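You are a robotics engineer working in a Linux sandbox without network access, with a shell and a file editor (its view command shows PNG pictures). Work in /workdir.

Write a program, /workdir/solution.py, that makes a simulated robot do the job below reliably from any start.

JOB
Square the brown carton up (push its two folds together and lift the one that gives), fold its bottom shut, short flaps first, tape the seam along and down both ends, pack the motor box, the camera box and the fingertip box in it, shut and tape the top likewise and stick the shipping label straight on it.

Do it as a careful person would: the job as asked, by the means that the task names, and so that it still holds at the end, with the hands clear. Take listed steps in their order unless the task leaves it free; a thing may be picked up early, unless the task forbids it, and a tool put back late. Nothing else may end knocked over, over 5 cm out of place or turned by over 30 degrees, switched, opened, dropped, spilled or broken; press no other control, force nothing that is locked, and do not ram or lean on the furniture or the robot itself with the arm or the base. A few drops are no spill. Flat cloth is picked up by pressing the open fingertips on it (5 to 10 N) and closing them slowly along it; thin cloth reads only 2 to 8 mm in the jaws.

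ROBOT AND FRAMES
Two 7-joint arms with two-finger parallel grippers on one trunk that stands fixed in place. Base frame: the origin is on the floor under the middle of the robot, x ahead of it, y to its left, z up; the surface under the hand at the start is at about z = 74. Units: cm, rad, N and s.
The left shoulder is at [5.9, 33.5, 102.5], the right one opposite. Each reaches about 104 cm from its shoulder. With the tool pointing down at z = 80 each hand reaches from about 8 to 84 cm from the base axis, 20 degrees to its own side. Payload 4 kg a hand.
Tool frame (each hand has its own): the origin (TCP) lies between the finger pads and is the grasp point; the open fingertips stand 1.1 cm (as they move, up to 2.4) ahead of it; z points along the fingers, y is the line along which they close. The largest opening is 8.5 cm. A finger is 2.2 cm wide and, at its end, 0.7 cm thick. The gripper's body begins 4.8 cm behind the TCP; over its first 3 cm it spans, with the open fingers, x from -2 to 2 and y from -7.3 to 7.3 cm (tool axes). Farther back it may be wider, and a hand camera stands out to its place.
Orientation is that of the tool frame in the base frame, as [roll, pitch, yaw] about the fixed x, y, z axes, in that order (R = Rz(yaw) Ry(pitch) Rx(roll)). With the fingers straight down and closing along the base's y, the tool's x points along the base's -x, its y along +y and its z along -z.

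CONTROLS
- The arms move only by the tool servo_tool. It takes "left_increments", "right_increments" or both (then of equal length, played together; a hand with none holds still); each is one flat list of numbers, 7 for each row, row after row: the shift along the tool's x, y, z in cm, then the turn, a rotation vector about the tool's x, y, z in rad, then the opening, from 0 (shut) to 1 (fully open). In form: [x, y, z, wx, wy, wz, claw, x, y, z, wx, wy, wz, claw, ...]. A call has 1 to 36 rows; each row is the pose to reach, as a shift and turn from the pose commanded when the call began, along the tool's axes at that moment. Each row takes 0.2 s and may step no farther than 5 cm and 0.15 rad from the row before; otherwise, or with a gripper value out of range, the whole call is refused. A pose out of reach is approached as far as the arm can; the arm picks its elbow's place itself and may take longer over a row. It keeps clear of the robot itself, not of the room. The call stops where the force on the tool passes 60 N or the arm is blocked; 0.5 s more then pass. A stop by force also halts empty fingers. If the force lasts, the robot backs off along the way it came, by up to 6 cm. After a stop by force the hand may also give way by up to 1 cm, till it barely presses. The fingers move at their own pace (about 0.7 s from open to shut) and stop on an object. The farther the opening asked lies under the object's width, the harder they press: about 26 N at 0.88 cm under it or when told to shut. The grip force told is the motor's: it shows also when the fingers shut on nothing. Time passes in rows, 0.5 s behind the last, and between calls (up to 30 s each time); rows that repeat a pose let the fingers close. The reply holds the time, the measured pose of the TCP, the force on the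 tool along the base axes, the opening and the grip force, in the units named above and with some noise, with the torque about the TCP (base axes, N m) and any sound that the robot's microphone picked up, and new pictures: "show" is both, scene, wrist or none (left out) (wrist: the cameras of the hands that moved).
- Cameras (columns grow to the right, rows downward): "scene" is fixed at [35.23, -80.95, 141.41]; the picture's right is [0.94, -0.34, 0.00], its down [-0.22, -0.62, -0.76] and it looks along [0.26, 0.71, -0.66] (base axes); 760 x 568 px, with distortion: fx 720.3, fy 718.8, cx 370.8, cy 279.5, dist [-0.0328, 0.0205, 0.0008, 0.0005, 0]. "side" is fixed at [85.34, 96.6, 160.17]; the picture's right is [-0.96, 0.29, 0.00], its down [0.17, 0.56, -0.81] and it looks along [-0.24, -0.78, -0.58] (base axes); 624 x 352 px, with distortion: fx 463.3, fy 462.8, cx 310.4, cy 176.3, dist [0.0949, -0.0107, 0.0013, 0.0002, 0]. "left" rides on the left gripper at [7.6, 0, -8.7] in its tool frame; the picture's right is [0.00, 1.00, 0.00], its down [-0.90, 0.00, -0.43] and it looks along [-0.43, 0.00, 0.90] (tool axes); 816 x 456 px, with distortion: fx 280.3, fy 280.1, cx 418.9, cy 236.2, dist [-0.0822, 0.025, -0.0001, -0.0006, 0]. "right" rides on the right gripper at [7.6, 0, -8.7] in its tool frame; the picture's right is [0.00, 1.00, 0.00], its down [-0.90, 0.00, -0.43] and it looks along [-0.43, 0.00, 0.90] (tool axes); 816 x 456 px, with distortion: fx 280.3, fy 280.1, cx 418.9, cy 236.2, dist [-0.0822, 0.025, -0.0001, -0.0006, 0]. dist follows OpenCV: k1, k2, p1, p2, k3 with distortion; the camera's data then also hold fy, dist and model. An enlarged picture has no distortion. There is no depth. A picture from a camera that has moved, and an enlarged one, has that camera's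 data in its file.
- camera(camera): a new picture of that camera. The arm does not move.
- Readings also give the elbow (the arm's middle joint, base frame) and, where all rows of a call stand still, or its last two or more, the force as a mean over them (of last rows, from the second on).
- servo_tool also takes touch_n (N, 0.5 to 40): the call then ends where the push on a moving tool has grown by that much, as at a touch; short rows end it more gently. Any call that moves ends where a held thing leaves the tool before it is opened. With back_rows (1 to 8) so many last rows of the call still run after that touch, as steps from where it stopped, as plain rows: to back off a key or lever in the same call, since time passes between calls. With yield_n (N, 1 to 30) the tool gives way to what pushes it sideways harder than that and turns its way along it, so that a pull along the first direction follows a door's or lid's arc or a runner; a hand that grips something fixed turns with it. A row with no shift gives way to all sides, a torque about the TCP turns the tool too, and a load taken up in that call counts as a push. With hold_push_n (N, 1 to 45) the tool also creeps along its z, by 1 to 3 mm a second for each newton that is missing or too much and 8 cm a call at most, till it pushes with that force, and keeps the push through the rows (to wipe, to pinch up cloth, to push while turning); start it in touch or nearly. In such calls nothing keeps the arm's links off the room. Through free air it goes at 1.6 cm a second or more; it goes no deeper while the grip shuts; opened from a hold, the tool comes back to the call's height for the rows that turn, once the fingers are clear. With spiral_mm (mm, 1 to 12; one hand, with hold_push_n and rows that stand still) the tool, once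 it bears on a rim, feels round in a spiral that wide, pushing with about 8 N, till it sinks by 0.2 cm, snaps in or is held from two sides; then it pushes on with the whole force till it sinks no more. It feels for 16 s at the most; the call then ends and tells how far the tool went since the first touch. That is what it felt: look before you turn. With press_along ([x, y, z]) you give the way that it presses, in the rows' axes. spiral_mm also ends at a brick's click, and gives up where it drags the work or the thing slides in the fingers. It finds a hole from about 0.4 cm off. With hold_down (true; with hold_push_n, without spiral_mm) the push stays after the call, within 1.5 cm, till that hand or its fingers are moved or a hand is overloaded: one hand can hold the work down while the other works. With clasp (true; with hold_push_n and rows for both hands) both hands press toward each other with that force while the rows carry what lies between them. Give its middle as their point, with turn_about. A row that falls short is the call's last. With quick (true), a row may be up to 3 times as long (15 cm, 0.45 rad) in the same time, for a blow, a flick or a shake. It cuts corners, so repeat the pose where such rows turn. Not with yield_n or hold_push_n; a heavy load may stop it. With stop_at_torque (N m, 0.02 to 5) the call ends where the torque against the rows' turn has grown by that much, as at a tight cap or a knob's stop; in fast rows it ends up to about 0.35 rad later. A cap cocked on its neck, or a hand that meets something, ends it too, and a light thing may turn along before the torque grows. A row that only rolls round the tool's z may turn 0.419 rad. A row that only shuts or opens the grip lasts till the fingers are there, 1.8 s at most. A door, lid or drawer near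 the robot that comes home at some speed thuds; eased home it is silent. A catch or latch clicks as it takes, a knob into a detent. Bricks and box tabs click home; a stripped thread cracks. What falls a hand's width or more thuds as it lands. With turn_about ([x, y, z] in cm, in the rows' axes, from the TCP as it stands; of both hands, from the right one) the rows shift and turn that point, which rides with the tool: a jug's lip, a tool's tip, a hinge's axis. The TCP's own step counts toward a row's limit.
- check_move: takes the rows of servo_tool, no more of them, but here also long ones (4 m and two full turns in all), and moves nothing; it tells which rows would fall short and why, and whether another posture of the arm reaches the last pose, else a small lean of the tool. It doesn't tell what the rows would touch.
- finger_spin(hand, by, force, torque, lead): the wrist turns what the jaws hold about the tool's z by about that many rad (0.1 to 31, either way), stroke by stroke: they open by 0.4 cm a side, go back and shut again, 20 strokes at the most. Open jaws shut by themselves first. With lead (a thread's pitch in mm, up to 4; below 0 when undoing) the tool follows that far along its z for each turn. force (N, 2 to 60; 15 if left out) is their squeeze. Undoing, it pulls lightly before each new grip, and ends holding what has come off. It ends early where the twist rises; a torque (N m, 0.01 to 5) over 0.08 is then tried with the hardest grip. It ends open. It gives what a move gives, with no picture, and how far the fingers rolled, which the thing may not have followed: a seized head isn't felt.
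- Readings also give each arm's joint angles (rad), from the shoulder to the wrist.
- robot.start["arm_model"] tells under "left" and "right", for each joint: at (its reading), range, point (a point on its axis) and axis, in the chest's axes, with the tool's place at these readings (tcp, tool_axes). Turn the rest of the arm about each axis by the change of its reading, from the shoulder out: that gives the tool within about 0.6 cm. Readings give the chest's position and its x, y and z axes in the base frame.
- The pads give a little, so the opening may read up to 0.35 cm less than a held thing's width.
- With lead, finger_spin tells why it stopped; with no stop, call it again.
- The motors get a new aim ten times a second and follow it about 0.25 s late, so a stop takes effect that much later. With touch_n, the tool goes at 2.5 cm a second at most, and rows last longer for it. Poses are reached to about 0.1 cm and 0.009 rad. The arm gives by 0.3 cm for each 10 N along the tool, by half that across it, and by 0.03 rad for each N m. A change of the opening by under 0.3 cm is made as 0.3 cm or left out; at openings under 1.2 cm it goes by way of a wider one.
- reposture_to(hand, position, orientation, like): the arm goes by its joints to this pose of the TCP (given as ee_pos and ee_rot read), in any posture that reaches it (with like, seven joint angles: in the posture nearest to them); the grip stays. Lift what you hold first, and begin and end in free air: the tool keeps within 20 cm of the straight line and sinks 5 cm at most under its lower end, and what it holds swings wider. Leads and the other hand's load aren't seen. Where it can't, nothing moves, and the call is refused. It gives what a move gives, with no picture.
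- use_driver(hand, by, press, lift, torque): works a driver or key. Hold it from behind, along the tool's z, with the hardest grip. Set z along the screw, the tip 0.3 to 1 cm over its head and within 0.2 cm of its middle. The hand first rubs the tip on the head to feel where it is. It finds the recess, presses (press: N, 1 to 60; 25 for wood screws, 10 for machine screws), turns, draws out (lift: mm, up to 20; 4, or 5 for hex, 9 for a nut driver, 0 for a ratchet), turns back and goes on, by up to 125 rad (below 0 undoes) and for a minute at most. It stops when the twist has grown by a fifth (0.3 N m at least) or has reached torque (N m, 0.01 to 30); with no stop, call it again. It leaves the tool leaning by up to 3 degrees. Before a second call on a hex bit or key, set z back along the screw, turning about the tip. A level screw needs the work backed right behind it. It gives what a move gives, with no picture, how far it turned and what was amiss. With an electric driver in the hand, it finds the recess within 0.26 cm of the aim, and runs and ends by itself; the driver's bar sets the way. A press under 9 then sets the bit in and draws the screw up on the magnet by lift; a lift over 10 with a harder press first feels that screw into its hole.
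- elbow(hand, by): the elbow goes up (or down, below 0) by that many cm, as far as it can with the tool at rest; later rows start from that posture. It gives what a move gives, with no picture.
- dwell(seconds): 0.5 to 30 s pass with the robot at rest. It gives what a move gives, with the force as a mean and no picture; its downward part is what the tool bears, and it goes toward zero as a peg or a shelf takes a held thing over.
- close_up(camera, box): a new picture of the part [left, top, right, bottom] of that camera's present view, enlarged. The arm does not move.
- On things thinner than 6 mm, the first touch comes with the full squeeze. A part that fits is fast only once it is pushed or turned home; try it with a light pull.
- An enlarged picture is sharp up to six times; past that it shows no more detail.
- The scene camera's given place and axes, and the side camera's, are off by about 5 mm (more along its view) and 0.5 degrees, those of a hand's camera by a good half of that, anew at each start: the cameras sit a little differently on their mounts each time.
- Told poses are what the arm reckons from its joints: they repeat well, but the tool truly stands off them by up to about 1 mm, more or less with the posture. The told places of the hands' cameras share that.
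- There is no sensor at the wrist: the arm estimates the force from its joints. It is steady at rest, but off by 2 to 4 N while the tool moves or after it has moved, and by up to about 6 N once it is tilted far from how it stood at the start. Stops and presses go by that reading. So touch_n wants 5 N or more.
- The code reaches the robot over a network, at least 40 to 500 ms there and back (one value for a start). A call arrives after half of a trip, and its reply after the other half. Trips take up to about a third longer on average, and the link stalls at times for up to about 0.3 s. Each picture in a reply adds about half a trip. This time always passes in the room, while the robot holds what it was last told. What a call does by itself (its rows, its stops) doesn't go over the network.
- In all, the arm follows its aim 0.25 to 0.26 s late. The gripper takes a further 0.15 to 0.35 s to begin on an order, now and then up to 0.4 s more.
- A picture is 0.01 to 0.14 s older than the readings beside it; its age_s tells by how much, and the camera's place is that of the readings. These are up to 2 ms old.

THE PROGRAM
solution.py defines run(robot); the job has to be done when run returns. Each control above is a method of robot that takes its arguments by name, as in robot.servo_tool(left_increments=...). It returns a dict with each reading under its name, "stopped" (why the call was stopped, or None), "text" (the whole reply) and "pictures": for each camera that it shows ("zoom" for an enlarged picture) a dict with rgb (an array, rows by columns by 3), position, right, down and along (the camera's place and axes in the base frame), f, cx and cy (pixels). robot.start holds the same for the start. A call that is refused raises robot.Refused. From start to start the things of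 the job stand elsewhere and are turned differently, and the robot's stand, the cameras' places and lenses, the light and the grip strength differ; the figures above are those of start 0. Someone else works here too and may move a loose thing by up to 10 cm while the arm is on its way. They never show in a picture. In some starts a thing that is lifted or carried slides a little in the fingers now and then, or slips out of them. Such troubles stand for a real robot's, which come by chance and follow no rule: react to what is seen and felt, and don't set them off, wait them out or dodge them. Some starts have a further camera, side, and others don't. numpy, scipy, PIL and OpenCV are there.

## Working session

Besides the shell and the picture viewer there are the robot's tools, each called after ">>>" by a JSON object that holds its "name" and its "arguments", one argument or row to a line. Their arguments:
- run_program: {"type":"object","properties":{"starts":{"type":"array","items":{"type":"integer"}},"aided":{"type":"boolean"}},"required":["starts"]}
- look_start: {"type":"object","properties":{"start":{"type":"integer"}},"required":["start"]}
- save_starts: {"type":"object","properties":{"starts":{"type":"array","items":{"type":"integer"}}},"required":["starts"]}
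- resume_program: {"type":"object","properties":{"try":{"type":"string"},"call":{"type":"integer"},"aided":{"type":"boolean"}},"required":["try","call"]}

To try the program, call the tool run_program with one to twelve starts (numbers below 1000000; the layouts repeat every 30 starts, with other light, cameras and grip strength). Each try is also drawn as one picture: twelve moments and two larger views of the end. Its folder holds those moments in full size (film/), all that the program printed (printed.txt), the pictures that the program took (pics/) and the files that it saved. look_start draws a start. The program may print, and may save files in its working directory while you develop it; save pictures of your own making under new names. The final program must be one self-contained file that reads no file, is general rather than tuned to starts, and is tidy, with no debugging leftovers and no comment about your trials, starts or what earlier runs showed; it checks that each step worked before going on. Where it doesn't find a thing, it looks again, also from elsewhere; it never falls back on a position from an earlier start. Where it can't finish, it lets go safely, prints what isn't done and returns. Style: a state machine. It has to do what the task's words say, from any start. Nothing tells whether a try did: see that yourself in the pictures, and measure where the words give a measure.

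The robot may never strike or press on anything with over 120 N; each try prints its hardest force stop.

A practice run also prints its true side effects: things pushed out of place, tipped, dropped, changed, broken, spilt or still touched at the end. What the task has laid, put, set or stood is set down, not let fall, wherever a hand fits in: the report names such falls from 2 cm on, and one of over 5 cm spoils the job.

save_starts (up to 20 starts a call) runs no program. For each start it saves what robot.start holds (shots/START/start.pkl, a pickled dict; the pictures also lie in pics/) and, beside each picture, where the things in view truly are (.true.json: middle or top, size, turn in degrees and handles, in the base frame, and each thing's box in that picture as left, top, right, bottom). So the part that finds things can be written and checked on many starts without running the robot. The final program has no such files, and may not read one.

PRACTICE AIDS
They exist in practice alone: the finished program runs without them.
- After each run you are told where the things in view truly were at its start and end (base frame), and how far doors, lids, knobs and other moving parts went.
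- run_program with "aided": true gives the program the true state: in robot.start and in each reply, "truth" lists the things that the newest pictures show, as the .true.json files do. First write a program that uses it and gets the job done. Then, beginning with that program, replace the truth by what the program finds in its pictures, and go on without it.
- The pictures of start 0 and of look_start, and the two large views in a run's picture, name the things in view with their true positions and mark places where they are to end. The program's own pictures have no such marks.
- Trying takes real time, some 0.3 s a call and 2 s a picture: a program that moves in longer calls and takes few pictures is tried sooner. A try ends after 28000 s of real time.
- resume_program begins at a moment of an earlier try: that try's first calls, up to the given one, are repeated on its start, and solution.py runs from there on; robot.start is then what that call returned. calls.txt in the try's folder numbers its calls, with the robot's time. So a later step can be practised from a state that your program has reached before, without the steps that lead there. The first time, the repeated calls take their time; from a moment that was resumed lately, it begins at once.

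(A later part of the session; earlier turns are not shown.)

```bash
cd /workdir && cat parts/a_base.py parts/b_arm.py
```

```text
"""Erects a flat carton, tapes its bottom, packs three boxes, tapes its top and labels it.

Lengths are in cm, angles in degrees unless they are joint angles, forces in N. The carton's own axes
are u (along the seam, to the robot's left) and v (across the seam, away from the robot).
"""
from collections import Counter, namedtuple
from itertools import combinations, product

import cv2
import numpy as np
from scipy.optimize import least_squares
from scipy.spatial.transform import Rotation

X, Y, Z = np.eye(3)
HANDS = ("left", "right")
SIDE = {"left": 1, "right": -1}
OTHER = {"left": "right", "right": "left"}
TABLE = 74.0
STROKE = 8.5

# The carton: half sizes to the creases, and the length of a flap.
HALF_U, HALF_V, HALF_WALL, FLAP, BOARD = 11.2, 9.25, 5.05, 9.2, 0.4
SHORT_HINGE, SHUT_TOP, LONG_HALF, SHORT_HALF, FLAT = 4.6, 5.25, 10.3, 8.6, 3.0
BOXES = {"motor box": (8.0, 4.5, 4.0), "camera box": (6.5, 5.0, 3.5), "fingertip box": (9.0, 4.0, 3.0)}
BOX_COLOUR = {"motor box": "blue", "camera box": "red", "fingertip box": "orange"}
LABEL_LENGTH, LABEL_WIDTH, FEEDER_TOP = 11.4, 9.1, 81.5
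# The tape gun's own axes: x from the handle to the roller, y towards the roll, z up as it lies.
GUN_LEVEL = 76.9
ROLL, ROLLER = (3.65, 1.0), np.array([14.15, -5.05, 0.0])


class Trouble(Exception):
    """A step did not work out."""


# ---------------------------------------------------------------------------------------------- geometry

Pose = namedtuple("Pose", "p R opening")
Block = namedtuple("Block", "centre R half")


def sin(degrees):
    return np.sin(np.radians(degrees))


def cos(degrees):
    return np.cos(np.radians(degrees))


def unit(vector):
    return np.asarray(vector, float) / np.linalg.norm(vector)


def rot(axis, degrees):
    return Rotation.from_rotvec(unit(axis) * np.radians(degrees)).as_matrix()


def yawed(degrees):
    c, s = cos(degrees), sin(degrees)
    return np.array([[c, -s, 0], [s, c, 0], [0, 0, 1.0]])


def wrap(degrees, period=360):
    return (degrees + period / 2) % period - period / 2


def turn_between(first, second):
    return Rotation.from_matrix(second @ first.T).as_rotvec()


def aimed(fingers, camera):
    """The orientation with the fingers along one direction and the camera towards the other."""
    z = unit(fingers)
    x = unit(camera - z * (camera @ z))
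    return np.stack([x, np.cross(z, x), z], 1)


def leaning(out, degrees, camera=1):
    """A hand that leans from upright towards `out`, with its camera on that side (1) or opposite (-1)."""
    return aimed(-Z * cos(degrees) - out * sin(degrees), (out * cos(degrees) - Z * sin(degrees)) * camera)


def finger_reach(opening):
    """How far the fingertips stand ahead of the TCP."""
    return np.interp(opening, [0, 0.25, 0.5, 0.75, 1], [2.4, 2.35, 2.15, 1.75, 1.1])


def tips_at(point, R, opening=0.0, short=0.0):
    """The pose that puts the fingertips, or a place `short` behind them, at a point."""
    return Pose(point - R[:, 2] * (finger_reach(opening) - short), R, opening)


def shifted(pose, by):
    return pose._replace(p=pose.p + by)


def opened(pose, opening):
    return pose._replace(opening=opening)


def steps_between(first, second, cm, rad):
    return max(1, int(np.ceil(max(np.linalg.norm(second.p - first.p) / cm,
                                  np.linalg.norm(turn_between(first.R, second.R)) / rad) - 1e-6)))


def between(first, second, count):
    """`count` even steps that lead from one pose to the next."""
    turn = turn_between(first.R, second.R)
    return [Pose(first.p + (second.p - first.p) * k, Rotation.from_rotvec(turn * k).as_matrix() @ first.R,
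                 second.opening) for k in np.arange(1, count + 1) / count]


def densified(path, cm=5.0, rad=0.25):
    return path[:1] + [pose for a, b in zip(path, path[1:]) for pose in between(a, b, steps_between(a, b, cm, rad))]


def block(centre, R, size):
    return Block(np.asarray(centre, float), R, np.asarray(size, float) / 2)


CORNER_SIGNS = np.array(list(product((-1, 1), repeat=3)))


def corners(solid):
    return solid.centre + (CORNER_SIGNS * solid.half) @ solid.R.T


def gap_to_blocks(balls, blocks):
    """The least gap between balls (..., n, 4: centre and radius) and blocks."""
    gap = np.full(balls.shape[:-2], 99.0)
    for solid in blocks:
        out = np.abs((balls[..., :3] - solid.centre) @ solid.R) - solid.half
        distance = np.linalg.norm(np.maximum(out, 0), axis=-1) + np.minimum(out.max(-1), 0)
        gap = np.minimum(gap, (distance - balls[..., 3]).min(-1))
    return gap


def gap_to_balls(balls, others):
    distance = np.linalg.norm(balls[..., :, None, :3] - others[..., None, :, :3], axis=-1)
    return (distance - balls[..., :, None, 3] - others[..., None, :, 3]).min((-1, -2))




# -------------------------------------------------------------------------------------------------- arms

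# Balls that cover a hand, in tool axes: x, y when shut, y when open, z when shut, z when open, radius.
FINGER_BALLS = [(x, s * 0.45, s * 4.7, z, z - 1.3, 0.6) for s in (1, -1) for z in (1.85, 0.7, -0.5) for x in (0.55, -0.55)]
HAND_BALLS = np.array(
    FINGER_BALLS
    + [(0, s * shut, s * wide, z, z_wide, r) for s in (1, -1) for shut, wide, z, z_wide, r in (
        (1.3, 5.6, -2.3, -3.0, 1.3), (3.1, 6.1, -4.2, -4.4, 1.4), (4.9, 5.9, -6.2, -6.2, 1.5), (4.6, 5.4, -8.3, -8.3, 1.7),
        (1.6, 1.6, -6.9, -6.9, 2.2))]
    + [(x, y, y, z, z, r) for x, y, z, r in (
        (0, 0, -11.5, 3.9), (0, 0, -15, 3.9), (0, 0, -19, 3.9), (0, 0, -23, 4.1), (0, 0, -27, 4.6), (0, 0, -31, 5.2),
        (-4.1, 1, -9.2, 1.6), (-4.1, -1, -9.2, 1.6), (-4.1, 1, -10.8, 1.6), (-4.1, -1, -10.8, 1.6),
        (8.05, 0, -9.65, 2.1), (5, 0, -11, 1.5), (5.6, 2.7, -14.9, 2.3), (5.6, 0, -14.9, 2.3), (5.6, -2.7, -14.9, 2.3))])
FINGERS = len(FINGER_BALLS)
NO_LOAD = np.zeros((0, 4))
POSTURE_SEEDS = np.array([(swing, 0.8, -0.8 * swing, 1.4, twist, bend, roll)
                          for swing in (-0.5, 0.5) for twist, bend in ((0, 1), (0, -1), (2.2, 1), (-2.2, 1), (2.2, -1), (-2.2, -1))
                          for roll in (-1.8, 1.8)])

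Plan = namedtuple("Plan", "cost index path postures balls")


def hand_balls(p, R, opening, load=NO_LOAD):
    """The balls of hands at poses given as arrays, followed by those of what they hold."""
    x, y_shut, y_open, z_shut, z_open, radius = HAND_BALLS.T
    opening = np.asarray(opening, float)[..., None]
    drawn_in = (finger_reach(0) - finger_reach(opening)) / (finger_reach(0) - finger_reach(1))
    local = np.stack(np.broadcast_arrays(x, y_shut + (y_open - y_shut) * opening, z_shut + (z_open - z_shut) * drawn_in, radius), -1)
    local = np.concatenate([local, np.broadcast_to(load, local.shape[:-2] + load.shape)], -2)
    centres = local[..., :3] @ np.swapaxes(R, -1, -2) + p[..., None, :]
    return np.concatenate([centres, np.broadcast_to(local[..., 3:], centres.shape[:-1] + (1,))], -1)


def crowding(gap, wanted):
    """The cost of a gap that is smaller than wanted; it grows steeply towards contact."""
    return np.maximum(wanted - gap, 0) * 2.0 / wanted + np.maximum(0.8 - gap, 0) * 8


class Arm:
    """Kinematics of one arm, for many postures at a time."""

    def __init__(self, model, chest, chest_axes):
        self.zero, (self.low, self.high) = np.array(model["at"]), np.array(model["range"]).T
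        self.points = np.array(model["point"]) @ chest_axes + chest
        self.axes = np.array([unit(axis) for axis in model["axis"]]) @ chest_axes
        self.tcp = np.array(model["tcp"]) @ chest_axes + chest
        self.tool = Rotation.from_matrix((np.array(model["tool_axes"]) @ chest_axes).T).as_matrix()
        self.cross = [np.cross(np.eye(3), axis) for axis in self.axes]
        self.shoulder = self.points[1]
        self.column = np.array([[*(self.shoulder - Z * drop), 6.5] for drop in (0, 8, 16, 24)])

    def forward(self, q):
        R, shift, points, axes = np.broadcast_to(np.eye(3), (len(q), 3, 3)), 0, [], []
        for point, axis, K, angle in zip(self.points, self.axes, self.cross, (q - self.zero).T[:, :, None, None]):
            points.append(R @ point + shift)
            axes.append(R @ axis)
            R = R @ (np.eye(3) + np.sin(angle) * K + (1 - np.cos(angle)) * (K @ K))
            shift = points[-1] - R @ point
        return R @ self.tcp + shift, R @ self.tool, np.stack(points, 1), np.stack(axes, 1)

    def solve(self, p, R, q, rounds):
        """Leads postures to poses by least joint motion, away from the limits; also tells which arrive."""
        for done in range(rounds + 1):
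            tcp, tool, points, axes = self.forward(q)
            error = np.c_[(p - tcp) / 30, Rotation.from_matrix(R @ tool.transpose(0, 2, 1)).as_rotvec()]
            size = np.linalg.norm(error, axis=1, keepdims=True)
            if done == rounds:
                return q, size[:, 0] < 0.008
            J = np.concatenate([np.cross(axes, tcp[:, None] - points) / 30, axes], 2)
            inverse = J @ np.linalg.inv(J.transpose(0, 2, 1) @ J + 1e-3 * np.eye(6))
            pull = -0.08 * ((2 * q - self.low - self.high) / (self.high - self.low)) ** 5
            wanted = error * np.minimum(1, 0.4 / np.maximum(size, 1e-9)) - np.einsum("nij,ni->nj", J, pull)
            q = np.clip(q + pull + np.einsum("nij,nj->ni", inverse, wanted), self.low, self.high)

    def balls(self, q, opening, load=NO_LOAD):
        """The balls of the hand, its load, the forearm and the upper arm."""
        tcp, tool, points, _ = self.forward(q.reshape(-1, 7))
        shares = np.linspace(0.2, 1, 5)[:, None]
        wrist, elbow, shoulder = (points[:, joint, None] for joint in (5, 3, 1))
        links = np.concatenate([wrist + (elbow - wrist) * shares, elbow + (shoulder - elbow) * shares], 1)
        balls = np.concatenate([hand_balls(tcp, tool, np.broadcast_to(opening, q.shape[:-1]).ravel(), load),
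                                np.concatenate([links, np.full(links.shape[:2] + (1,), 5.4)], 2)], 1)
        return balls.reshape(q.shape[:-1] + balls.shape[1:])

    def strain(self, q):
        """The cost of postures near a joint limit, with a straight wrist, or with the elbow low."""
        margin = np.minimum(q - self.low, self.high - q).min(-1)
        return (np.maximum(0.35 - margin, 0) * 8 + np.maximum(0.1 - margin, 0) * 40
                + np.maximum(0.3 - np.abs(q[..., 5]), 0) * 4 + np.maximum(q[..., 1] - 1.5, 0) * 3)


class Rig:
    """Moves the two arms: plans postures for paths, travels between them and plays the paths."""

    def __init__(self, robot):
        self.robot, self.reading, self.sounds = robot, robot.start, []
        chest = np.array(self.reading["chest position"], float), np.array(self.reading["chest axes"], float)
        self.arms = {hand: Arm(robot.start["arm_model"][hand], *chest) for hand in HANDS}
        self.aim = {hand: self.pose(hand) for hand in HANDS}
        self.load = dict.fromkeys(HANDS, NO_LOAD)

    def note(self, reply):
        if "left_ee_pos" in reply:
            self.reading = reply
        self.sounds += [line for line in reply.get("text", "").split("\n") if line.startswith("heard")]
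        return reply

    def width(self, hand):
        return self.reading[hand + "_gripper_width"]

    def force(self, hand):
        return np.array(self.reading[hand + "_force"], float)

    def posture(self, hand):
        return np.array(self.reading[hand + "_joint angles"], float)

    def pose(self, hand):
        return Pose(np.array(self.reading[hand + "_ee_pos"], float), Rotation.from_euler("xyz", self.reading[hand + "_ee_rot"]).as_matrix(),
                    float(np.clip(self.width(hand) / STROKE, 0, 1)))

    def balls(self, hand, load=NO_LOAD):
        return self.arms[hand].balls(self.posture(hand), self.pose(hand).opening, load)

    def resync(self, hand):
        self.aim[hand] = opened(self.pose(hand), self.aim[hand].opening)

    def move(self, paths, cm=4.0, rad=0.14, rest=0, **options):
        """Plays paths of equally many poses, {hand: poses}, together. Returns why it ended early, or None."""
        rows = {hand: [self.aim[hand]] for hand in paths}
        for poses in zip(*paths.values()):
            count = max(steps_between(rows[hand][-1], pose, cm, rad) for hand, pose in zip(paths, poses))
            for hand, pose in zip(paths, poses):
                rows[hand] += between(rows[hand][-1], pose, count)
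        rows = {hand: poses[1:] + poses[-1:] * rest for hand, poses in rows.items()}
        for first in range(0, len(next(iter(rows.values()))), 36):
            part = {hand: poses[first:first + 36] for hand, poses in rows.items()}
            increments = {hand + "_increments": self.increments(self.aim[hand], poses) for hand, poses in part.items()}
            stopped = self.note(self.robot.servo_tool(**increments, **options))["stopped"]
            for hand, poses in part.items():
                self.aim[hand], pose = poses[-1], self.pose(hand)
                give = 0.6 + 0.1 * np.linalg.norm(self.force(hand))
                if not stopped and steps_between(pose, poses[-1], give, 0.06 + give / 15) > 1:
                    stopped = f"the {hand} hand fell short"
            if stopped:
                for hand in HANDS:
                    self.resync(hand)
                return stopped
        return None

    @staticmethod
    def increments(start, poses):
        return [float(value) for pose in poses for value in (
            *(pose.p - start.p) @ start.R, *turn_between(start.R, pose.R) @ start.R, np.clip(pose.opening, 0, 1))]

    def play(self, paths, **options):
        """Like move, for paths that must be played to their end."""
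        stopped = self.move(paths, **options)
        if stopped:
            raise Trouble(stopped)

    def release(self, paths, **options):
        """Like play, for hands that let go of something, which is reported as a stop."""
        for _ in range(2):
            stopped = self.move(paths, **options)
            if not stopped or "left the tool" not in stopped:
                break
        if stopped:
            raise Trouble(stopped)

    def grip(self, hand, opening):
        self.move({hand: [opened(self.aim[hand], opening)]}, rest=2)
        return self.width(hand)

    # Planning

    def room(self, hand, balls, blocks):
        """The gap between an arm and the blocks, the table, and the two columns."""
        gap = np.minimum(gap_to_blocks(balls, blocks), (balls[..., FINGERS:, 2] - balls[..., FINGERS:, 3]).min(-1) - TABLE + 0.8)
        gap = np.minimum(gap, gap_to_balls(balls[..., FINGERS:, :], self.arms[OTHER[hand]].column) - 1.5)
        return np.minimum(gap, gap_to_balls(balls[..., FINGERS:-10, :], self.arms[hand].column) - 1.5)

    def rate(self, hand, options, blocks, load=NO_LOAD, beside=None, tried=24, from_here=False):
        """Plans for options (cost, path) with equally many poses: one for each posture that can follow, best first.

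        beside holds balls that the other arm takes up meanwhile.
        """
        arm = self.arms[hand]
        dense = [path[:1] + [pose for a, b in zip(path, path[1:]) for pose in between(a, b, 3)] for _, path in options]
        p, R, opening = (np.array([[pose[field] for pose in path] for path in dense], float) for field in range(3))
        costs = np.array([cost for cost, _ in options], float)
        reach = np.linalg.norm(p - R[..., 2] * 31 - arm.shoulder, axis=-1)
        rough = (costs + crowding(gap_to_blocks(hand_balls(p, R, opening), blocks).min(1), 3)
                 + np.maximum(reach.max(1) - 70, 0) + np.maximum(27 - reach.min(1), 0))
        seeds = self.posture(hand)[None] if from_here else np.vstack([self.posture(hand), POSTURE_SEEDS])
        chosen = np.argsort(rough)[:tried]
        index = np.repeat(chosen, len(seeds))
        q, arrived = arm.solve(p[index, 0], R[index, 0], np.tile(seeds, (len(chosen), 1)), 24)
        keep = np.flatnonzero(arrived & (q[:, 1] > -0.1))
        keep = keep[np.unique(np.c_[index[keep], np.round(q[keep] / 0.5)], axis=0, return_index=True)[1]]
        index, postures = index[keep], q[keep][:, None]
        for step in range(1, p.shape[1]):
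            if len(index):
                q, arrived = arm.solve(p[index, step], R[index, step], postures[:, -1], 4)
                index, postures = index[arrived], np.concatenate([postures, q[:, None]], 1)[arrived]
        if not len(index):
            return []
        balls = arm.balls(postures, opening[index], load)
        gap = self.room(hand, balls, blocks).min(1)
        if beside is not None:
            gap = np.minimum(gap, np.min([gap_to_balls(balls[:, step], beside) for step in range(0, balls.shape[1], 3)], 0) - 0.3)
        total = costs[index] + crowding(gap, 3) + arm.strain(postures).max(1) + 0.06 * np.abs(postures[:, 0] - seeds[0]).sum(1)
        return [Plan(total[k], index[k], options[index[k]][1], postures[k], balls[k]) for k in np.argsort(total) if gap[k] > 0]

    def plan(self, hand, options, blocks, **more):
        plans = self.rate(hand, options, blocks, **more)
        if not plans:
            raise Trouble(f"the {hand} arm has no way to do it")
        return plans[0]

    @staticmethod
    def pair(plans):
        """The best two plans, one for each hand, that keep the arms apart when they are played together."""
        best = None
        for left, right in product(*(varied(plans[hand]) for hand in HANDS)):
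            cost = left.cost + right.cost
            if best is None or cost < best[0]:
                gap = gap_to_balls(left.balls, right.balls).min()
                if gap > 0.3 and (best is None or cost + crowding(gap - 1, 4) < best[0]):
                    best = cost + crowding(gap - 1, 4), {"left": left, "right": right}
        return best

    def plan_both(self, options, blocks):
        best = self.pair({hand: self.rate(hand, options[hand], blocks, self.load[hand]) for hand in HANDS})
        if best is None:
            raise Trouble("the two arms have no way to do it")
        return best[1]

    # Travelling

    def route(self, hand, goal, blocks):
        """Postures that lead by straight joint motions to a goal posture, well clear of everything; or None."""
        arm, start, other = self.arms[hand], self.posture(hand), self.balls(OTHER[hand], self.load[OTHER[hand]])

        def gaps(postures):
            balls = arm.balls(postures, self.pose(hand).opening, self.load[hand])
            return np.minimum(self.room(hand, balls, blocks), gap_to_balls(balls[..., FINGERS::2, :], other[FINGERS::2]) - 1.5)

        least = min(2.0, gaps(np.array([start, goal])).min() - 0.3)
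        shares = np.linspace(0, 1, 12)[:, None]
        random = np.random.default_rng(0)
        ends = arm.forward(np.array([start, goal]))
        for spread, count in ((0, 1), (0.1, 40), (0.3, 100), (0.6, 200)):
            vias = start + (goal - start) * np.array([[1 / 3], [2 / 3]]) + np.zeros((count, 1, 1))
            if spread:
                vias = start + (goal - start) * np.sort(random.uniform(-0.1, 1.1, (count, 2, 1)), 1)
                vias += random.normal(size=(count, 1, 7)) * spread + random.normal(size=(count, 2, 7)) * spread / 3
                for k, height in enumerate((6, 12, 20)):
                    vias[k] = arm.solve(ends[0] + Z * height, ends[1], np.array([start, goal]), 8)[0]
            stops = np.concatenate([np.tile(start, (count, 1, 1)), np.clip(vias, arm.low + 0.1, arm.high - 0.1), np.tile(goal, (count, 1, 1))], 1)
            legs = np.diff(stops, axis=1)
            gap = gaps(stops[:, :3, None] + legs[:, :, None] * shares).reshape(count, -1)
            cost = np.abs(legs).max(2).sum(1) + 2 * np.maximum(4 - gap, 0).mean(1) + 1000 * (gap.min(1) < least)
            if cost.min() < 1000:
                return list(stops[cost.argmin()]) if spread else [start, goal]
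        return None

    def swing(self, hand, start, goal, depth=0):
        """One straight joint motion, in pieces where the tool would bow too far for a single call."""
        tcp, tool, _, _ = self.arms[hand].forward(np.linspace(start, goal, 9))
        bow = np.linalg.norm(tcp - np.linspace(tcp[0], tcp[-1], 9), axis=1).max()
        if depth >= 3 or (bow < 16 and tcp[:, 2].min() > min(tcp[0, 2], tcp[-1, 2]) - 3.5):
            try:
                stopped = self.note(self.robot.reposture_to(hand=hand, position=tcp[-1].tolist(), like=goal.tolist(),
                                                            orientation=Rotation.from_matrix(tool[-1]).as_euler("xyz").tolist()))["stopped"]
                self.resync(hand)
                if stopped:
                    raise Trouble(stopped)
                return
            except self.robot.Refused as refusal:
                if depth >= 3:
                    raise Trouble(str(refusal))
        self.swing(hand, start, (start + goal) / 2, depth + 1)
        self.swing(hand, (start + goal) / 2, goal, depth + 1)

    def travel(self, hand, plan, blocks):
        """Brings a hand to the start of its plan; False if the way is barred."""
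        stops = self.route(hand, plan.postures[0], blocks)
        for start, goal in zip(stops or [], (stops or [])[1:]):
            if np.abs(goal - start).max() > 0.02:
                self.swing(hand, start, goal)
        return stops is not None

    def park(self, hand, blocks):
        """Takes an arm out of the other's way, to its own side."""
        options = [(0, [Pose(np.array([x, SIDE[hand] * 46.0, 112]), aimed(-Z, yawed(turn) @ X), self.aim[hand].opening)])
                   for x in (36, 42) for turn in range(0, 360, 90)]
        if not self.travel(hand, self.plan(hand, options, blocks, load=self.load[hand]), blocks):
            raise Trouble(f"the {hand} arm cannot get out of the way")

    def begin(self, plans, blocks, settle=True):
        """Brings the hands to the starts of their plans, {hand: plan}; an arm that is in the way yields."""
        def hindered(hand):
            needed = plans[hand].balls[:1] if len(plans) > 1 else plans[hand].balls
            return gap_to_balls(needed, self.balls(OTHER[hand], self.load[OTHER[hand]])).min() < 4

        waiting = sorted(plans, key=hindered)
        for hand in waiting:
            yields = hand == waiting[0]
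            if yields and hindered(hand) or not self.travel(hand, plans[hand], blocks):
                if yields:
                    self.park(OTHER[hand], blocks)
                if not self.travel(hand, plans[hand], blocks):
                    raise Trouble(f"the {hand} arm finds no way there")
        if settle:
            self.play({hand: plan.path[:1] for hand, plan in plans.items()})


def varied(plans, each=2, most=16):
    """The best plans, with only a few postures for each option."""
    counts, kept = {}, []
    for plan in plans:
        counts[plan.index] = counts.get(plan.index, 0) + 1
        if counts[plan.index] <= each:
            kept.append(plan)
    return kept[:most]
```

```bash
cd /workdir && cat parts/c_vision.py parts/d_things.py
```

```text
# ------------------------------------------------------------------------------------------------ vision

TABLE_COLOUR = np.array([102.0, 121.0, 148.0])


def ramp(value, low, high):
    return np.clip((value - low) / (high - low), 0, 1)


class View:
    """An undistorted picture of a hand camera, with per-pixel evidence for the colours of the job's things."""

    def __init__(self, picture, robot_balls):
        self.K = np.array([[picture["f"], 0, picture["cx"]], [0, picture.get("fy", picture["f"]), picture["cy"]], [0, 0, 1]])
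        self.rgb = cv2.undistort(np.ascontiguousarray(picture["rgb"]), self.K, np.array(picture.get("dist", np.zeros(5)), float))
        self.told = np.array(picture["position"], float), np.stack([picture[k] for k in ("right", "down", "along")], 1)
        self.robot_balls = robot_balls
        self.calibrate(np.zeros(6), np.ones(3))

    def place(self, mount):
        """Takes the camera's offset on its mount: a shift and a turn, in its own axes."""
        position, axes = self.told
        self.position, self.axes = position + axes @ mount[:3], axes @ Rotation.from_rotvec(mount[3:]).as_matrix()

    def calibrate(self, mount, gain):
        self.place(mount)
        self.gain, self.maps = gain, {}

    def project(self, points):
        local = (points - self.position) @ self.axes
        return local[:, :2] / np.maximum(local[:, 2:], 1.5) * self.K[[0, 1], [0, 1]] + self.K[:2, 2]

    def rays(self, pixels):
        flat = (np.asarray(pixels, float) - self.K[:2, 2]) / self.K[[0, 1], [0, 1]]
        rays = np.c_[flat, np.ones(len(flat))] @ self.axes.T
        return rays / np.linalg.norm(rays, axis=1, keepdims=True)

    def on_level(self, pixels, level):
        rays = self.rays(pixels)
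        return self.position + rays * (level - self.position[2]) / np.minimum(rays[:, 2:], -1e-3)

    def free(self):
        """1 where no part of the robot is in the way."""
        if "free" not in self.maps:
            free = np.ones(self.rgb.shape[:2], np.uint8)
            for ball in self.robot_balls:
                ray = ball[:3] - self.position
                if ray @ self.axes[:, 2] > ball[3] + 1:
                    rim = aimed(ray, np.array([0.6, 0.48, 0.64]))[:, :2] @ np.array([cos(np.arange(0, 360, 30)), sin(np.arange(0, 360, 30))])
                    outline = self.project(ball[:3] + rim.T * (ball[3] * 1.15 + 0.25))
                    cv2.fillConvexPoly(free, np.clip(outline, -3000, 3000).astype(np.int32), 0)
            self.maps["free"] = free
        return self.maps["free"]

    def colour(self, names):
        """How well each pixel fits one of some named colours, from 0 to 1; grey never counts more than half."""
        if "white" not in self.maps:
            r, g, b = cv2.split(cv2.GaussianBlur(self.rgb.astype(np.float32), (0, 0), 0.7) * self.gain.astype(np.float32) + 5)
            rg, gb = np.log(r / g), np.log(g / b)
            warm = ramp(rg + gb, 0.18, 0.34) * ramp(rg, 0.06, 0.13)
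            red = ramp(r - g, 22, 42) * ramp(rg - 2 * gb, -0.08, 0.05)
            orange = np.maximum(ramp(r - b, 85, 105) * ramp(rg, 0.18, 0.25), ramp(rg, 0.33, 0.4)) * ramp(gb, 0.12, 0.22) * (1 - red)
            blue = np.maximum(ramp(b - g, 34, 44), ramp(gb, -0.27, -0.34) * ramp(b - g, 18, 26))
            self.maps.update(
                red=red, orange=orange, brown=warm * (1 - red) * (1 - orange) * ramp(gb, 0.9, 0.7), blue=blue,
                white=ramp(np.minimum(np.minimum(r, g), b), 125, 160) * ramp(np.abs(rg + gb), 0.24, 0.14),
                table=ramp(rg + gb, -0.16, -0.26) * (1 - blue), grey=0.5 * ramp(np.abs(rg + gb), 0.2, 0.12), warmth=rg + gb)
        if names not in self.maps:
            self.maps[names] = np.minimum(sum(self.maps[name] for name in names.split()), 1)
        return self.maps[names]

    def sample(self, image, points, hiding=()):
        """The values of a map at points in space; NaN where they are out of sight."""
        pixels = self.project(points).astype(np.float32)
        pixels[(points - self.position) @ self.axes[:, 2] < 2] = -9
        padded = np.pad(pixels, ((0, -len(pixels) % 256), (0, 0))).reshape(-1, 256, 2)
        masked = np.where(self.unhidden(hiding), image, np.nan).astype(np.float32)
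        return cv2.remap(masked, padded, None, cv2.INTER_LINEAR, borderValue=np.nan).ravel()[:len(points)]

    def painted(self, parts, window):
        """An image of a window (left, top, right, bottom) with each part's number, from 1 on, where it shows."""
        image = np.zeros((window[3] - window[1], window[2] - window[0]), np.uint8)
        for number, outlines in enumerate(parts, 1):
            for outline in outlines:
                cv2.fillConvexPoly(image, cv2.convexHull((np.clip(outline - window[:2], -3000, 3000) * 16).astype(np.int32)), number, shift=4)
        return image

    def outlines(self, solids):
        """The pixels of the corners of those convex solids (n, corners, 3) that lie ahead."""
        ahead = ((solids - self.position) @ self.axes[:, 2]).max(1) > 2
        return self.project(solids.reshape(-1, 3)).reshape(len(solids), -1, 2)[ahead]

    def unhidden(self, blocks):
        """1 where neither the robot nor one of the blocks is in the picture."""
        if not blocks:
            return self.free()
        solids = np.array([corners(solid) for solid in blocks])
        return self.free() * (self.painted([self.outlines(solids)], np.array([0, 0, *self.rgb.shape[1::-1]])) == 0)


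def colour_gain(views):
    """The gains that give the bench its usual colour in a camera's pictures."""
    pixels = np.vstack([view.rgb[::4, ::4].reshape(-1, 3) for view in views]).astype(float)
    bench = pixels[(pixels[:, 2] > 1.2 * pixels[:, 0]) & (pixels[:, 2] > 60)]
    return TABLE_COLOUR / np.median(bench, 0) if len(bench) > 200 else np.ones(3)


def find_mounts(views):
    """Each hand camera's offset on its mount, from features seen in several pictures; views is {hand: views}."""
    detector, matcher = cv2.SIFT_create(contrastThreshold=0.015, enable_precise_upscale=True), cv2.BFMatcher()
    seen = [(HANDS.index(hand), view, *detector.detectAndCompute(cv2.cvtColor(view.rgb, cv2.COLOR_RGB2GRAY), view.free()))
            for hand in HANDS for view in views[hand]]
    pairs = []
    for first, second in combinations([item for item in seen if len(item[2]) > 1], 2):
        matches = [best for best, rival in matcher.knnMatch(first[3], second[3], 2) if best.distance < 0.8 * rival.distance]
        if matches and np.linalg.norm(first[1].position - second[1].position) > 5:
            pairs.append([(first[0], first[1], np.array([first[2][match.queryIdx].pt for match in matches])),
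                          (second[0], second[1], np.array([second[2][match.trainIdx].pt for match in matches]))])

    def crossings(mounts, pair):
        for camera, view, _ in pair:
            view.place(mounts[6 * camera:6 * camera + 6])
        (a, along_a), (b, along_b) = ((view.position, view.rays(pixels)) for _, view, pixels in pair)
        normal = np.cross(along_a, along_b)
        size = np.maximum(np.linalg.norm(normal, axis=1), 1e-6)
        depth = np.einsum("ij,ij->i", np.cross(b - a, along_b), normal) / size ** 2
        return normal @ (b - a) / size, a + along_a * depth[:, None]

    def misses(mounts):
        prior = mounts / np.tile([0.3] * 3 + [0.005] * 3, 2)
        return np.concatenate([crossings(mounts, pair)[0] / 0.15 for pair in pairs] + [prior] * 2)

    mounts = np.zeros(12)
    for tolerance in (1.5, 0.45):
        for pair in pairs:
            miss, point = crossings(mounts, pair)
            good = (np.abs(miss) < tolerance) & (point[:, 2] > TABLE - 2) & (point[:, 2] < TABLE + 28) & (np.abs(point[:, 0] - 50) < 45)
            pair[:] = [(camera, view, pixels[good]) for camera, view, pixels in pair]
        mounts = least_squares(misses, mounts, loss="soft_l1", x_scale=np.tile([1] * 3 + [0.02] * 3, 2)).x
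    return {hand: mounts[6 * camera:6 * camera + 6] for camera, hand in enumerate(HANDS)}


# A shape is a list of parts, painted in their order: (colours, convex solids as an array of corners).
Place = namedtuple("Place", "x y yaw")
GRID = 0.5
GRID_X, GRID_Y = np.arange(10, 95, GRID), np.arange(-95, 55, GRID)


def from_above(views, colours, level, hiding=()):
    """A map of a level over the bench: how well each spot fits the colours, by the views that show it."""
    x, y = np.meshgrid(GRID_X, GRID_Y)
    points = np.c_[x.ravel(), y.ravel(), np.full(x.size, level)]
    samples = np.array([view.sample(view.colour(colours), points, hiding) for view in views])
    return (np.nansum(samples, 0) / (np.isfinite(samples).sum(0) + 0.3)).reshape(x.shape).astype(np.float32)


def search(views, level, patches, yaws, hiding=()):
    """The best score and place of a flat pattern; patches are (colours, weight, outline in the thing's own x, y)."""
    maps = {colours: from_above(views, colours, level, hiding) for colours in {patch[0] for patch in patches}}
    half = int(max(np.linalg.norm(outline, axis=1).max() for _, _, outline in patches) / GRID) + 1
    best = None
    for yaw in yaws:
        score = 0
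        for colours, weight, outline in patches:
            kernel = np.zeros((2 * half + 1,) * 2, np.float32)
            cv2.fillConvexPoly(kernel, ((outline @ yawed(yaw)[:2, :2].T / GRID + half) * 16).astype(np.int32), 1, shift=4)
            score = score + weight * cv2.filter2D(maps[colours], -1, kernel / kernel.sum(), borderType=cv2.BORDER_CONSTANT)
        row, column = np.unravel_index(score.argmax(), score.shape)
        if best is None or score[row, column] > best[0]:
            best = score[row, column], Place(GRID_X[column], GRID_Y[row], float(yaw))
    return best


def rectangle(length, width, x=0.0, y=0.0):
    return np.array([[1, 1], [-1, 1], [-1, -1], [1, -1]]) * [length / 2, width / 2] + [x, y]


def disc(radius, x=0.0, y=0.0):
    angles = np.arange(0, 360, 20)
    return np.c_[x + radius * cos(angles), y + radius * sin(angles)]


def prism(outline, low, high):
    return np.vstack([np.c_[outline, np.full(len(outline), level)] for level in (low, high)])


def placed(shape, origin, R):
    return [(colours, np.asarray(solids) @ R.T + origin) for colours, solids in shape]


class Match:
    """Compares shapes with pictures: a pixel counts for a shape if it has the colour expected, else against it."""

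    def __init__(self, views, shape_of, hiding=()):
        self.views, self.shape_of = views, shape_of
        self.masks, self.weights = [view.unhidden(hiding) for view in views], {}

    def tally(self, state):
        """The sum of the pixels' votes, and the number of pixels that voted."""
        shape, votes, voters = self.shape_of(state), 0.0, 0.0
        for k, view in enumerate(self.views):
            parts = [view.outlines(solids) for _, solids in shape]
            pixels = np.vstack([part.reshape(-1, 2) for part in parts] + [np.zeros((0, 2))])
            if not len(pixels):
                continue
            size = view.rgb.shape[1::-1]
            window = np.r_[np.clip(pixels.min(0) - 1, 0, size), np.clip(pixels.max(0) + 2, 0, size)].astype(int)
            if window[2] > window[0] and window[3] > window[1]:
                image, crop = view.painted(parts, window), np.s_[window[1]:window[3], window[0]:window[2]]
                for number, (colours, _) in enumerate(shape, 1):
                    if (k, colours) not in self.weights:
                        self.weights[k, colours] = ((2 * view.colour(colours) - 1) * self.masks[k]).astype(np.float32)
                    inside = (image == number).view(np.uint8)
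                    votes += cv2.mean(self.weights[k, colours][crop], inside)[0] * cv2.countNonZero(inside)
                    voters += cv2.countNonZero(inside & self.masks[k][crop])
        return votes, voters

    def agreement(self, state):
        """The share of the shape's visible pixels that have the colours expected; 0 if hardly any are visible."""
        votes, voters = self.tally(state)
        return 0.5 + 0.5 * votes / voters if voters > 150 else 0.0

    def fit(self, state, steps, halvings=5, hold=0.0):
        """Climbs from a state to the best one near by; steps is {field: first step}. Leaving costs `hold` votes a step."""
        fields, first = list(steps), np.array(list(steps.values()), float)
        origin = np.array([getattr(state, field) for field in fields], float)

        def moved(by):
            return state._replace(**dict(zip(fields, origin + by * first)))

        def worth(by):
            return self.tally(moved(by))[0] - hold * np.abs(by).sum()

        at = np.zeros(len(fields))
        best = worth(at)
        for size in 0.5 ** np.arange(halvings + 1):
            for _ in range(8):
                before = at
                for step in np.eye(len(fields)) * size:
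                    for sign in (1, -1):
                        value = worth(at + sign * step)
                        if value > best:
                            at, best = at + sign * step, value
                            break
                if at is before:
                    break
                value = worth(2 * at - before)
                if value > best:
                    at, best = 2 * at - before, value
        return moved(at)


# ------------------------------------------------------------------------------------------------ things

class Carton(namedtuple("Carton", "x y yaw roll skew short near far sealed")):
    """The carton on the bench. It rolls about u: 0 lying with its bottom to the robot, 90 bottom up, 270 top up.

    skew is the angle between its walls. short, near and far are the angles, from straight to shut at 90,
    of the flaps at the end being worked on: the bottom, or the top once the bottom is sealed.
    """

    @property
    def u(self):
        return yawed(self.yaw)[:, 1]

    @property
    def v(self):
        return yawed(self.yaw)[:, 0]

    @property
    def centre(self):
        return np.array([self.x, self.y, self.boards()[0][:4, 2].mean()])

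    def at(self, u=0.0, v=0.0, up=0.0):
        return self.centre + self.u * u + self.v * v + Z * up

    def boards(self):
        """Centres, axes and half sizes of the four walls and eight flaps."""
        rise = sin(self.skew)
        half_u, half_v, slant = HALF_U - 0.2 * (1 - rise), HALF_V - 0.15 * (1 - rise), Z * rise - Y * cos(self.skew)
        across = Y * rise + Z * cos(self.skew)
        middles = np.array([-slant * half_v, slant * half_v, Y * half_u, -Y * half_u])
        along, outward = np.array([Y, Y, slant, slant]), np.array([-Z, Z, across, -across])
        worked = np.array([self.far, self.near, self.short, self.short] if self.sealed else [self.near, self.far, self.short, self.short])
        centres, axes = [middles], [np.stack([np.tile(X, (4, 1)), along, outward], 2)]
        halves = [[(HALF_WALL, half + BOARD / 2 * rise, BOARD / 2) for half in (half_u, half_u, half_v, half_v)]]
        for end, angles in ((-X, np.full(4, 90) if self.sealed else worked), (X, worked if self.sealed else np.zeros(4))):
            c, s = cos(angles)[:, None], sin(angles)[:, None]
            flap = end * c - outward * s
            centres.append(middles + end * np.array([[HALF_WALL], [HALF_WALL], [SHORT_HINGE], [SHORT_HINGE]]) + flap * FLAP / 2)
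            axes.append(np.stack([flap, along, outward * c + end * s], 2))
            halves.append([(FLAP / 2, half, BOARD / 2) for half in (LONG_HALF, LONG_HALF, SHORT_HALF, SHORT_HALF)])
        R = yawed(self.yaw) @ rot(Y, self.roll)
        centres, axes, halves = np.vstack(centres) @ R.T, R @ np.vstack(axes), np.vstack(halves)
        lowest = (centres[:, 2] - (np.abs(axes[:, 2]) * halves).sum(1)).min()
        return centres + [self.x, self.y, TABLE - lowest], axes, halves

    def blocks(self):
        return [Block(*board) for board in zip(*self.boards())]

    def solids(self):
        centres, axes, halves = self.boards()
        return centres[:, None] + (CORNER_SIGNS * halves[:, None]) @ axes.transpose(0, 2, 1)

    def bounds(self):
        """One block round all of it."""
        points = self.solids().reshape(-1, 3) @ yawed(self.yaw)
        return block(yawed(self.yaw) @ (points.min(0) + points.max(0)) / 2, yawed(self.yaw), np.ptp(points, axis=0))

    def shape(self):
        return [("brown orange", self.solids())]

    def gaps(self, places, blocks):
        """The least gap to the blocks, and the x nearest to the robot, were it to stand at places (n, 3)."""
        centres, axes, halves = self._replace(x=0, y=0, yaw=0).boards()
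        mesh = np.array(list(product((-1, 0, 1), np.linspace(-1, 1, 8), (0,))))
        points = (centres[:, None] + (mesh * halves[:, None]) @ axes.transpose(0, 2, 1)).reshape(-1, 3)
        points = np.array([points @ yawed(yaw).T + [x, y, 0] for x, y, yaw in places])
        return gap_to_blocks(np.concatenate([points, np.full(points.shape[:2] + (1,), 0.4)], 2), blocks), points[..., 0].min(1)


def frame_of(place, level):
    return np.array([place.x, place.y, level]), yawed(place.yaw)


def box_shape(name):
    colours = BOX_COLOUR[name].replace("orange", "orange brown") + " white grey"
    return [(colours, [CORNER_SIGNS * np.array(BOXES[name]) / 2])]


GUN_SHAPE = [("red", [prism(rectangle(12.8, 2.0, -8.8, -1.75), -1.5, 1.5)]),
             ("orange brown", [prism(disc(5.4, *ROLL), -2.4, 2.4)]),
             ("red", [prism(disc(3.65, *ROLL), 2.4, 2.4)])]
LABEL_SHAPE = [("white grey", [prism(rectangle(LABEL_LENGTH, LABEL_WIDTH), 0, 0)])]

# For each thing on the bench: the height of its own origin, its shape, and the blocks (centre, size) that cover it.
Kind = namedtuple("Kind", "level shape blocks")
KINDS = {name: Kind(TABLE + size[2] / 2, box_shape(name), [((0, 0, 0), size)]) for name, size in BOXES.items()}
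KINDS["gun"] = Kind(GUN_LEVEL, GUN_SHAPE, [((*ROLL, 0), (10.4, 10.4, 5.8)), ((-8.8, -1.75, 0), (12.8, 2, 3)), ((12, -3, 0), (7, 6.5, 5.4))])
KINDS["label"] = Kind(FEEDER_TOP, LABEL_SHAPE, [((0, 0, 0), (LABEL_LENGTH, LABEL_WIDTH, 0.1))])
KINDS["feeder"] = Kind(FEEDER_TOP, None, [((2.9, 0, -3.75), (11.4, 11.8, 7.5))])
KINDS["tape roll"] = Kind(TABLE + 1.25, None, [((0, 0, 0), (10.6, 7, 2.5)), ((0, 0, 0), (7, 10.6, 2.5))])


def blocks_of(name, place):
    origin, R = frame_of(place, KINDS[name].level)
    return [block(origin + R @ np.array(centre), R, size) for centre, size in KINDS[name].blocks]


def spot(name, views, hiding=(), raised=0.0):
    """Searches the bench for a box, the gun or the label, raised above its usual level; None if it is not seen."""
    if name == "gun":
        level, yaws = GUN_LEVEL + 2, range(0, 360, 10)
        patches = [("red", 0.5, disc(3.4, *ROLL)), ("orange brown", 0.6, disc(5.4, *ROLL)), ("red", 0.4, rectangle(12, 2, -8.8, -1.75)),
                   ("red white", -0.3, disc(8, *ROLL))]
    elif name == "label":
        level, yaws = FEEDER_TOP, range(-85, 90, 5)
        patches = [("white", 2.6, rectangle(LABEL_LENGTH, LABEL_WIDTH)), ("white", -2.6, rectangle(LABEL_LENGTH + 5, LABEL_WIDTH + 5))]
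    else:
        (length, width, height), colour = BOXES[name], BOX_COLOUR[name]
        level, yaws = TABLE + height, range(0, 180, 10)
        patches = [(colour, 2, rectangle(length, width)), (colour + " white", 1, rectangle(length, width)),
                   ("white", 1, rectangle(length, 0.35 * width)), (colour + " white", -2.5, rectangle(length + 3, width + 3)),
                   (colour, -1, rectangle(length, 0.35 * width))]
    score, place = search(views, level + raised, patches, yaws, hiding)
    return place if score > 0.5 else None


def find(name, views, hiding=(), raised=0.0):
    """Like spot, with the thing's outline then fitted to the pictures."""
    kind, place = KINDS[name], spot(name, views, hiding, raised)
    if place is None:
        return None
    match = Match(views, lambda at: placed(kind.shape, *frame_of(at, kind.level + raised)), hiding)
    place = match.fit(place, {"x": 0.8, "y": 0.8, "yaw": 6}, 4)
    return place if match.agreement(place) > 0.58 else None


def find_tape_roll(views):
    score, place = search(views, TABLE + 2, [("blue", 2.4, disc(5.6)), ("blue", -1.4, disc(3.4)), ("blue white", -1, disc(8))], [0])
    return place if score > 0.3 else None


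def find_flat_carton(views, hiding):
    size = 2 * (HALF_WALL + FLAP), 2 * (HALF_U + HALF_V)
    _, place = search(views, TABLE + 1, [("brown", 1, rectangle(*size))], range(-80, 90, 10), hiding)
    match = Match(views, Carton.shape, hiding)
    carton = match.fit(Carton(*place, 0, FLAT, 0, 0, 0, False), {"x": 1, "y": 1, "yaw": 4})
    return carton if match.agreement(carton) > 0.85 else None


def find_bench(views):
    """The bench's front edge, and the blocks that stand for the leaflet and for everything round the bench."""
    patches = [("white", 1, rectangle(4, 42, 2)), ("table", 0.5, rectangle(3, 50, -1.5)), ("white", -1, rectangle(3, 50, -1.5)),
               ("table", 0.25, rectangle(4, 5, 2, 23.5)), ("table", 0.25, rectangle(4, 5, 2, -23.5))]
    score, leaflet = search(views, TABLE, patches, range(-21, 22, 3))
    covered = from_above(views, "table", TABLE)[np.abs(GRID_Y - leaflet.y) < 55].mean(0) > 0.15
    if score < 0.6 or not covered.any():
        return None
    return bench_of(GRID_X[covered.argmax()], leaflet)


Bench = namedtuple("Bench", "front blocks")
MAST = block((-4.5, 0, 125), np.eye(3), (7, 7, 110))


def bench_of(front, leaflet):
    """The leaflet and the wall are kept clear of, and so is what stands behind the leaflet's foot or beside the bench."""
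    foot, R = frame_of(leaflet, TABLE)
    low = [((foot[0] + 36, 0), (60, 300)), ((front + 40, foot[1] + 114), (80, 80)), ((front + 40, foot[1] - 92), (80, 80))]
    return Bench(front, [block(foot + R @ [5.4, 0, 13.1], R @ rot(Y, 20), (1.2, 42, 28.4)),
                         block((foot[0] + 52, 0, 120), np.eye(3), (60, 300, 120)), MAST,
                         *(block((*centre, TABLE + 6), np.eye(3), (*size, 13)) for centre, size in low)])


def tape_contrasts(views, carton):
    """How much warmer the seam's line is than the board beside it: down the right end, along the top, down the left end."""
    line = [(-11.45, -3.5), (-11.45, -1.5), *((u, 0.05) for u in (-9, -6, -3, 0, 3, 6, 9)), (11.45, -1.5), (11.45, -3.5)]
    across, contrasts = np.arange(-7, 7.1, 0.25), []
    for u, up in line:
        point = carton.at(u, up=SHUT_TOP + up)
        normal = Z if up > 0 else carton.u * np.sign(u)
        seen = [view.sample(view.colour("warmth"), point + carton.v * across[:, None]) for view in views if unit(view.position - point) @ normal > 0.15]
        found = [np.median(row[np.abs(across) < 1.6]) - np.median(row[np.abs(across) > 4]) for row in seen if np.isfinite(row).all()]
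        contrasts.append(max(found, key=abs, default=np.nan))
    return np.array(contrasts)


def tape_shows(views, carton):
    return True


def label_on(views, carton):
    """The label's place on the shut carton's top; None if it is not there."""
    top, R = carton.at(up=SHUT_TOP), yawed(carton.yaw)
    match = Match(views, lambda at: placed(LABEL_SHAPE, *frame_of(at, top[2])))
    label = match.fit(Place(*carton.at(v=3.6)[:2], carton.yaw + 90), {"x": 1.5, "y": 1.5, "yaw": 10})
    inside = np.abs((frame_of(label, 0)[0] - top) @ R)[:2] < [HALF_V - LABEL_WIDTH / 2 + 0.5, HALF_U - LABEL_LENGTH / 2]
    return label if inside.all() and match.agreement(label) > 0.8 else None
```

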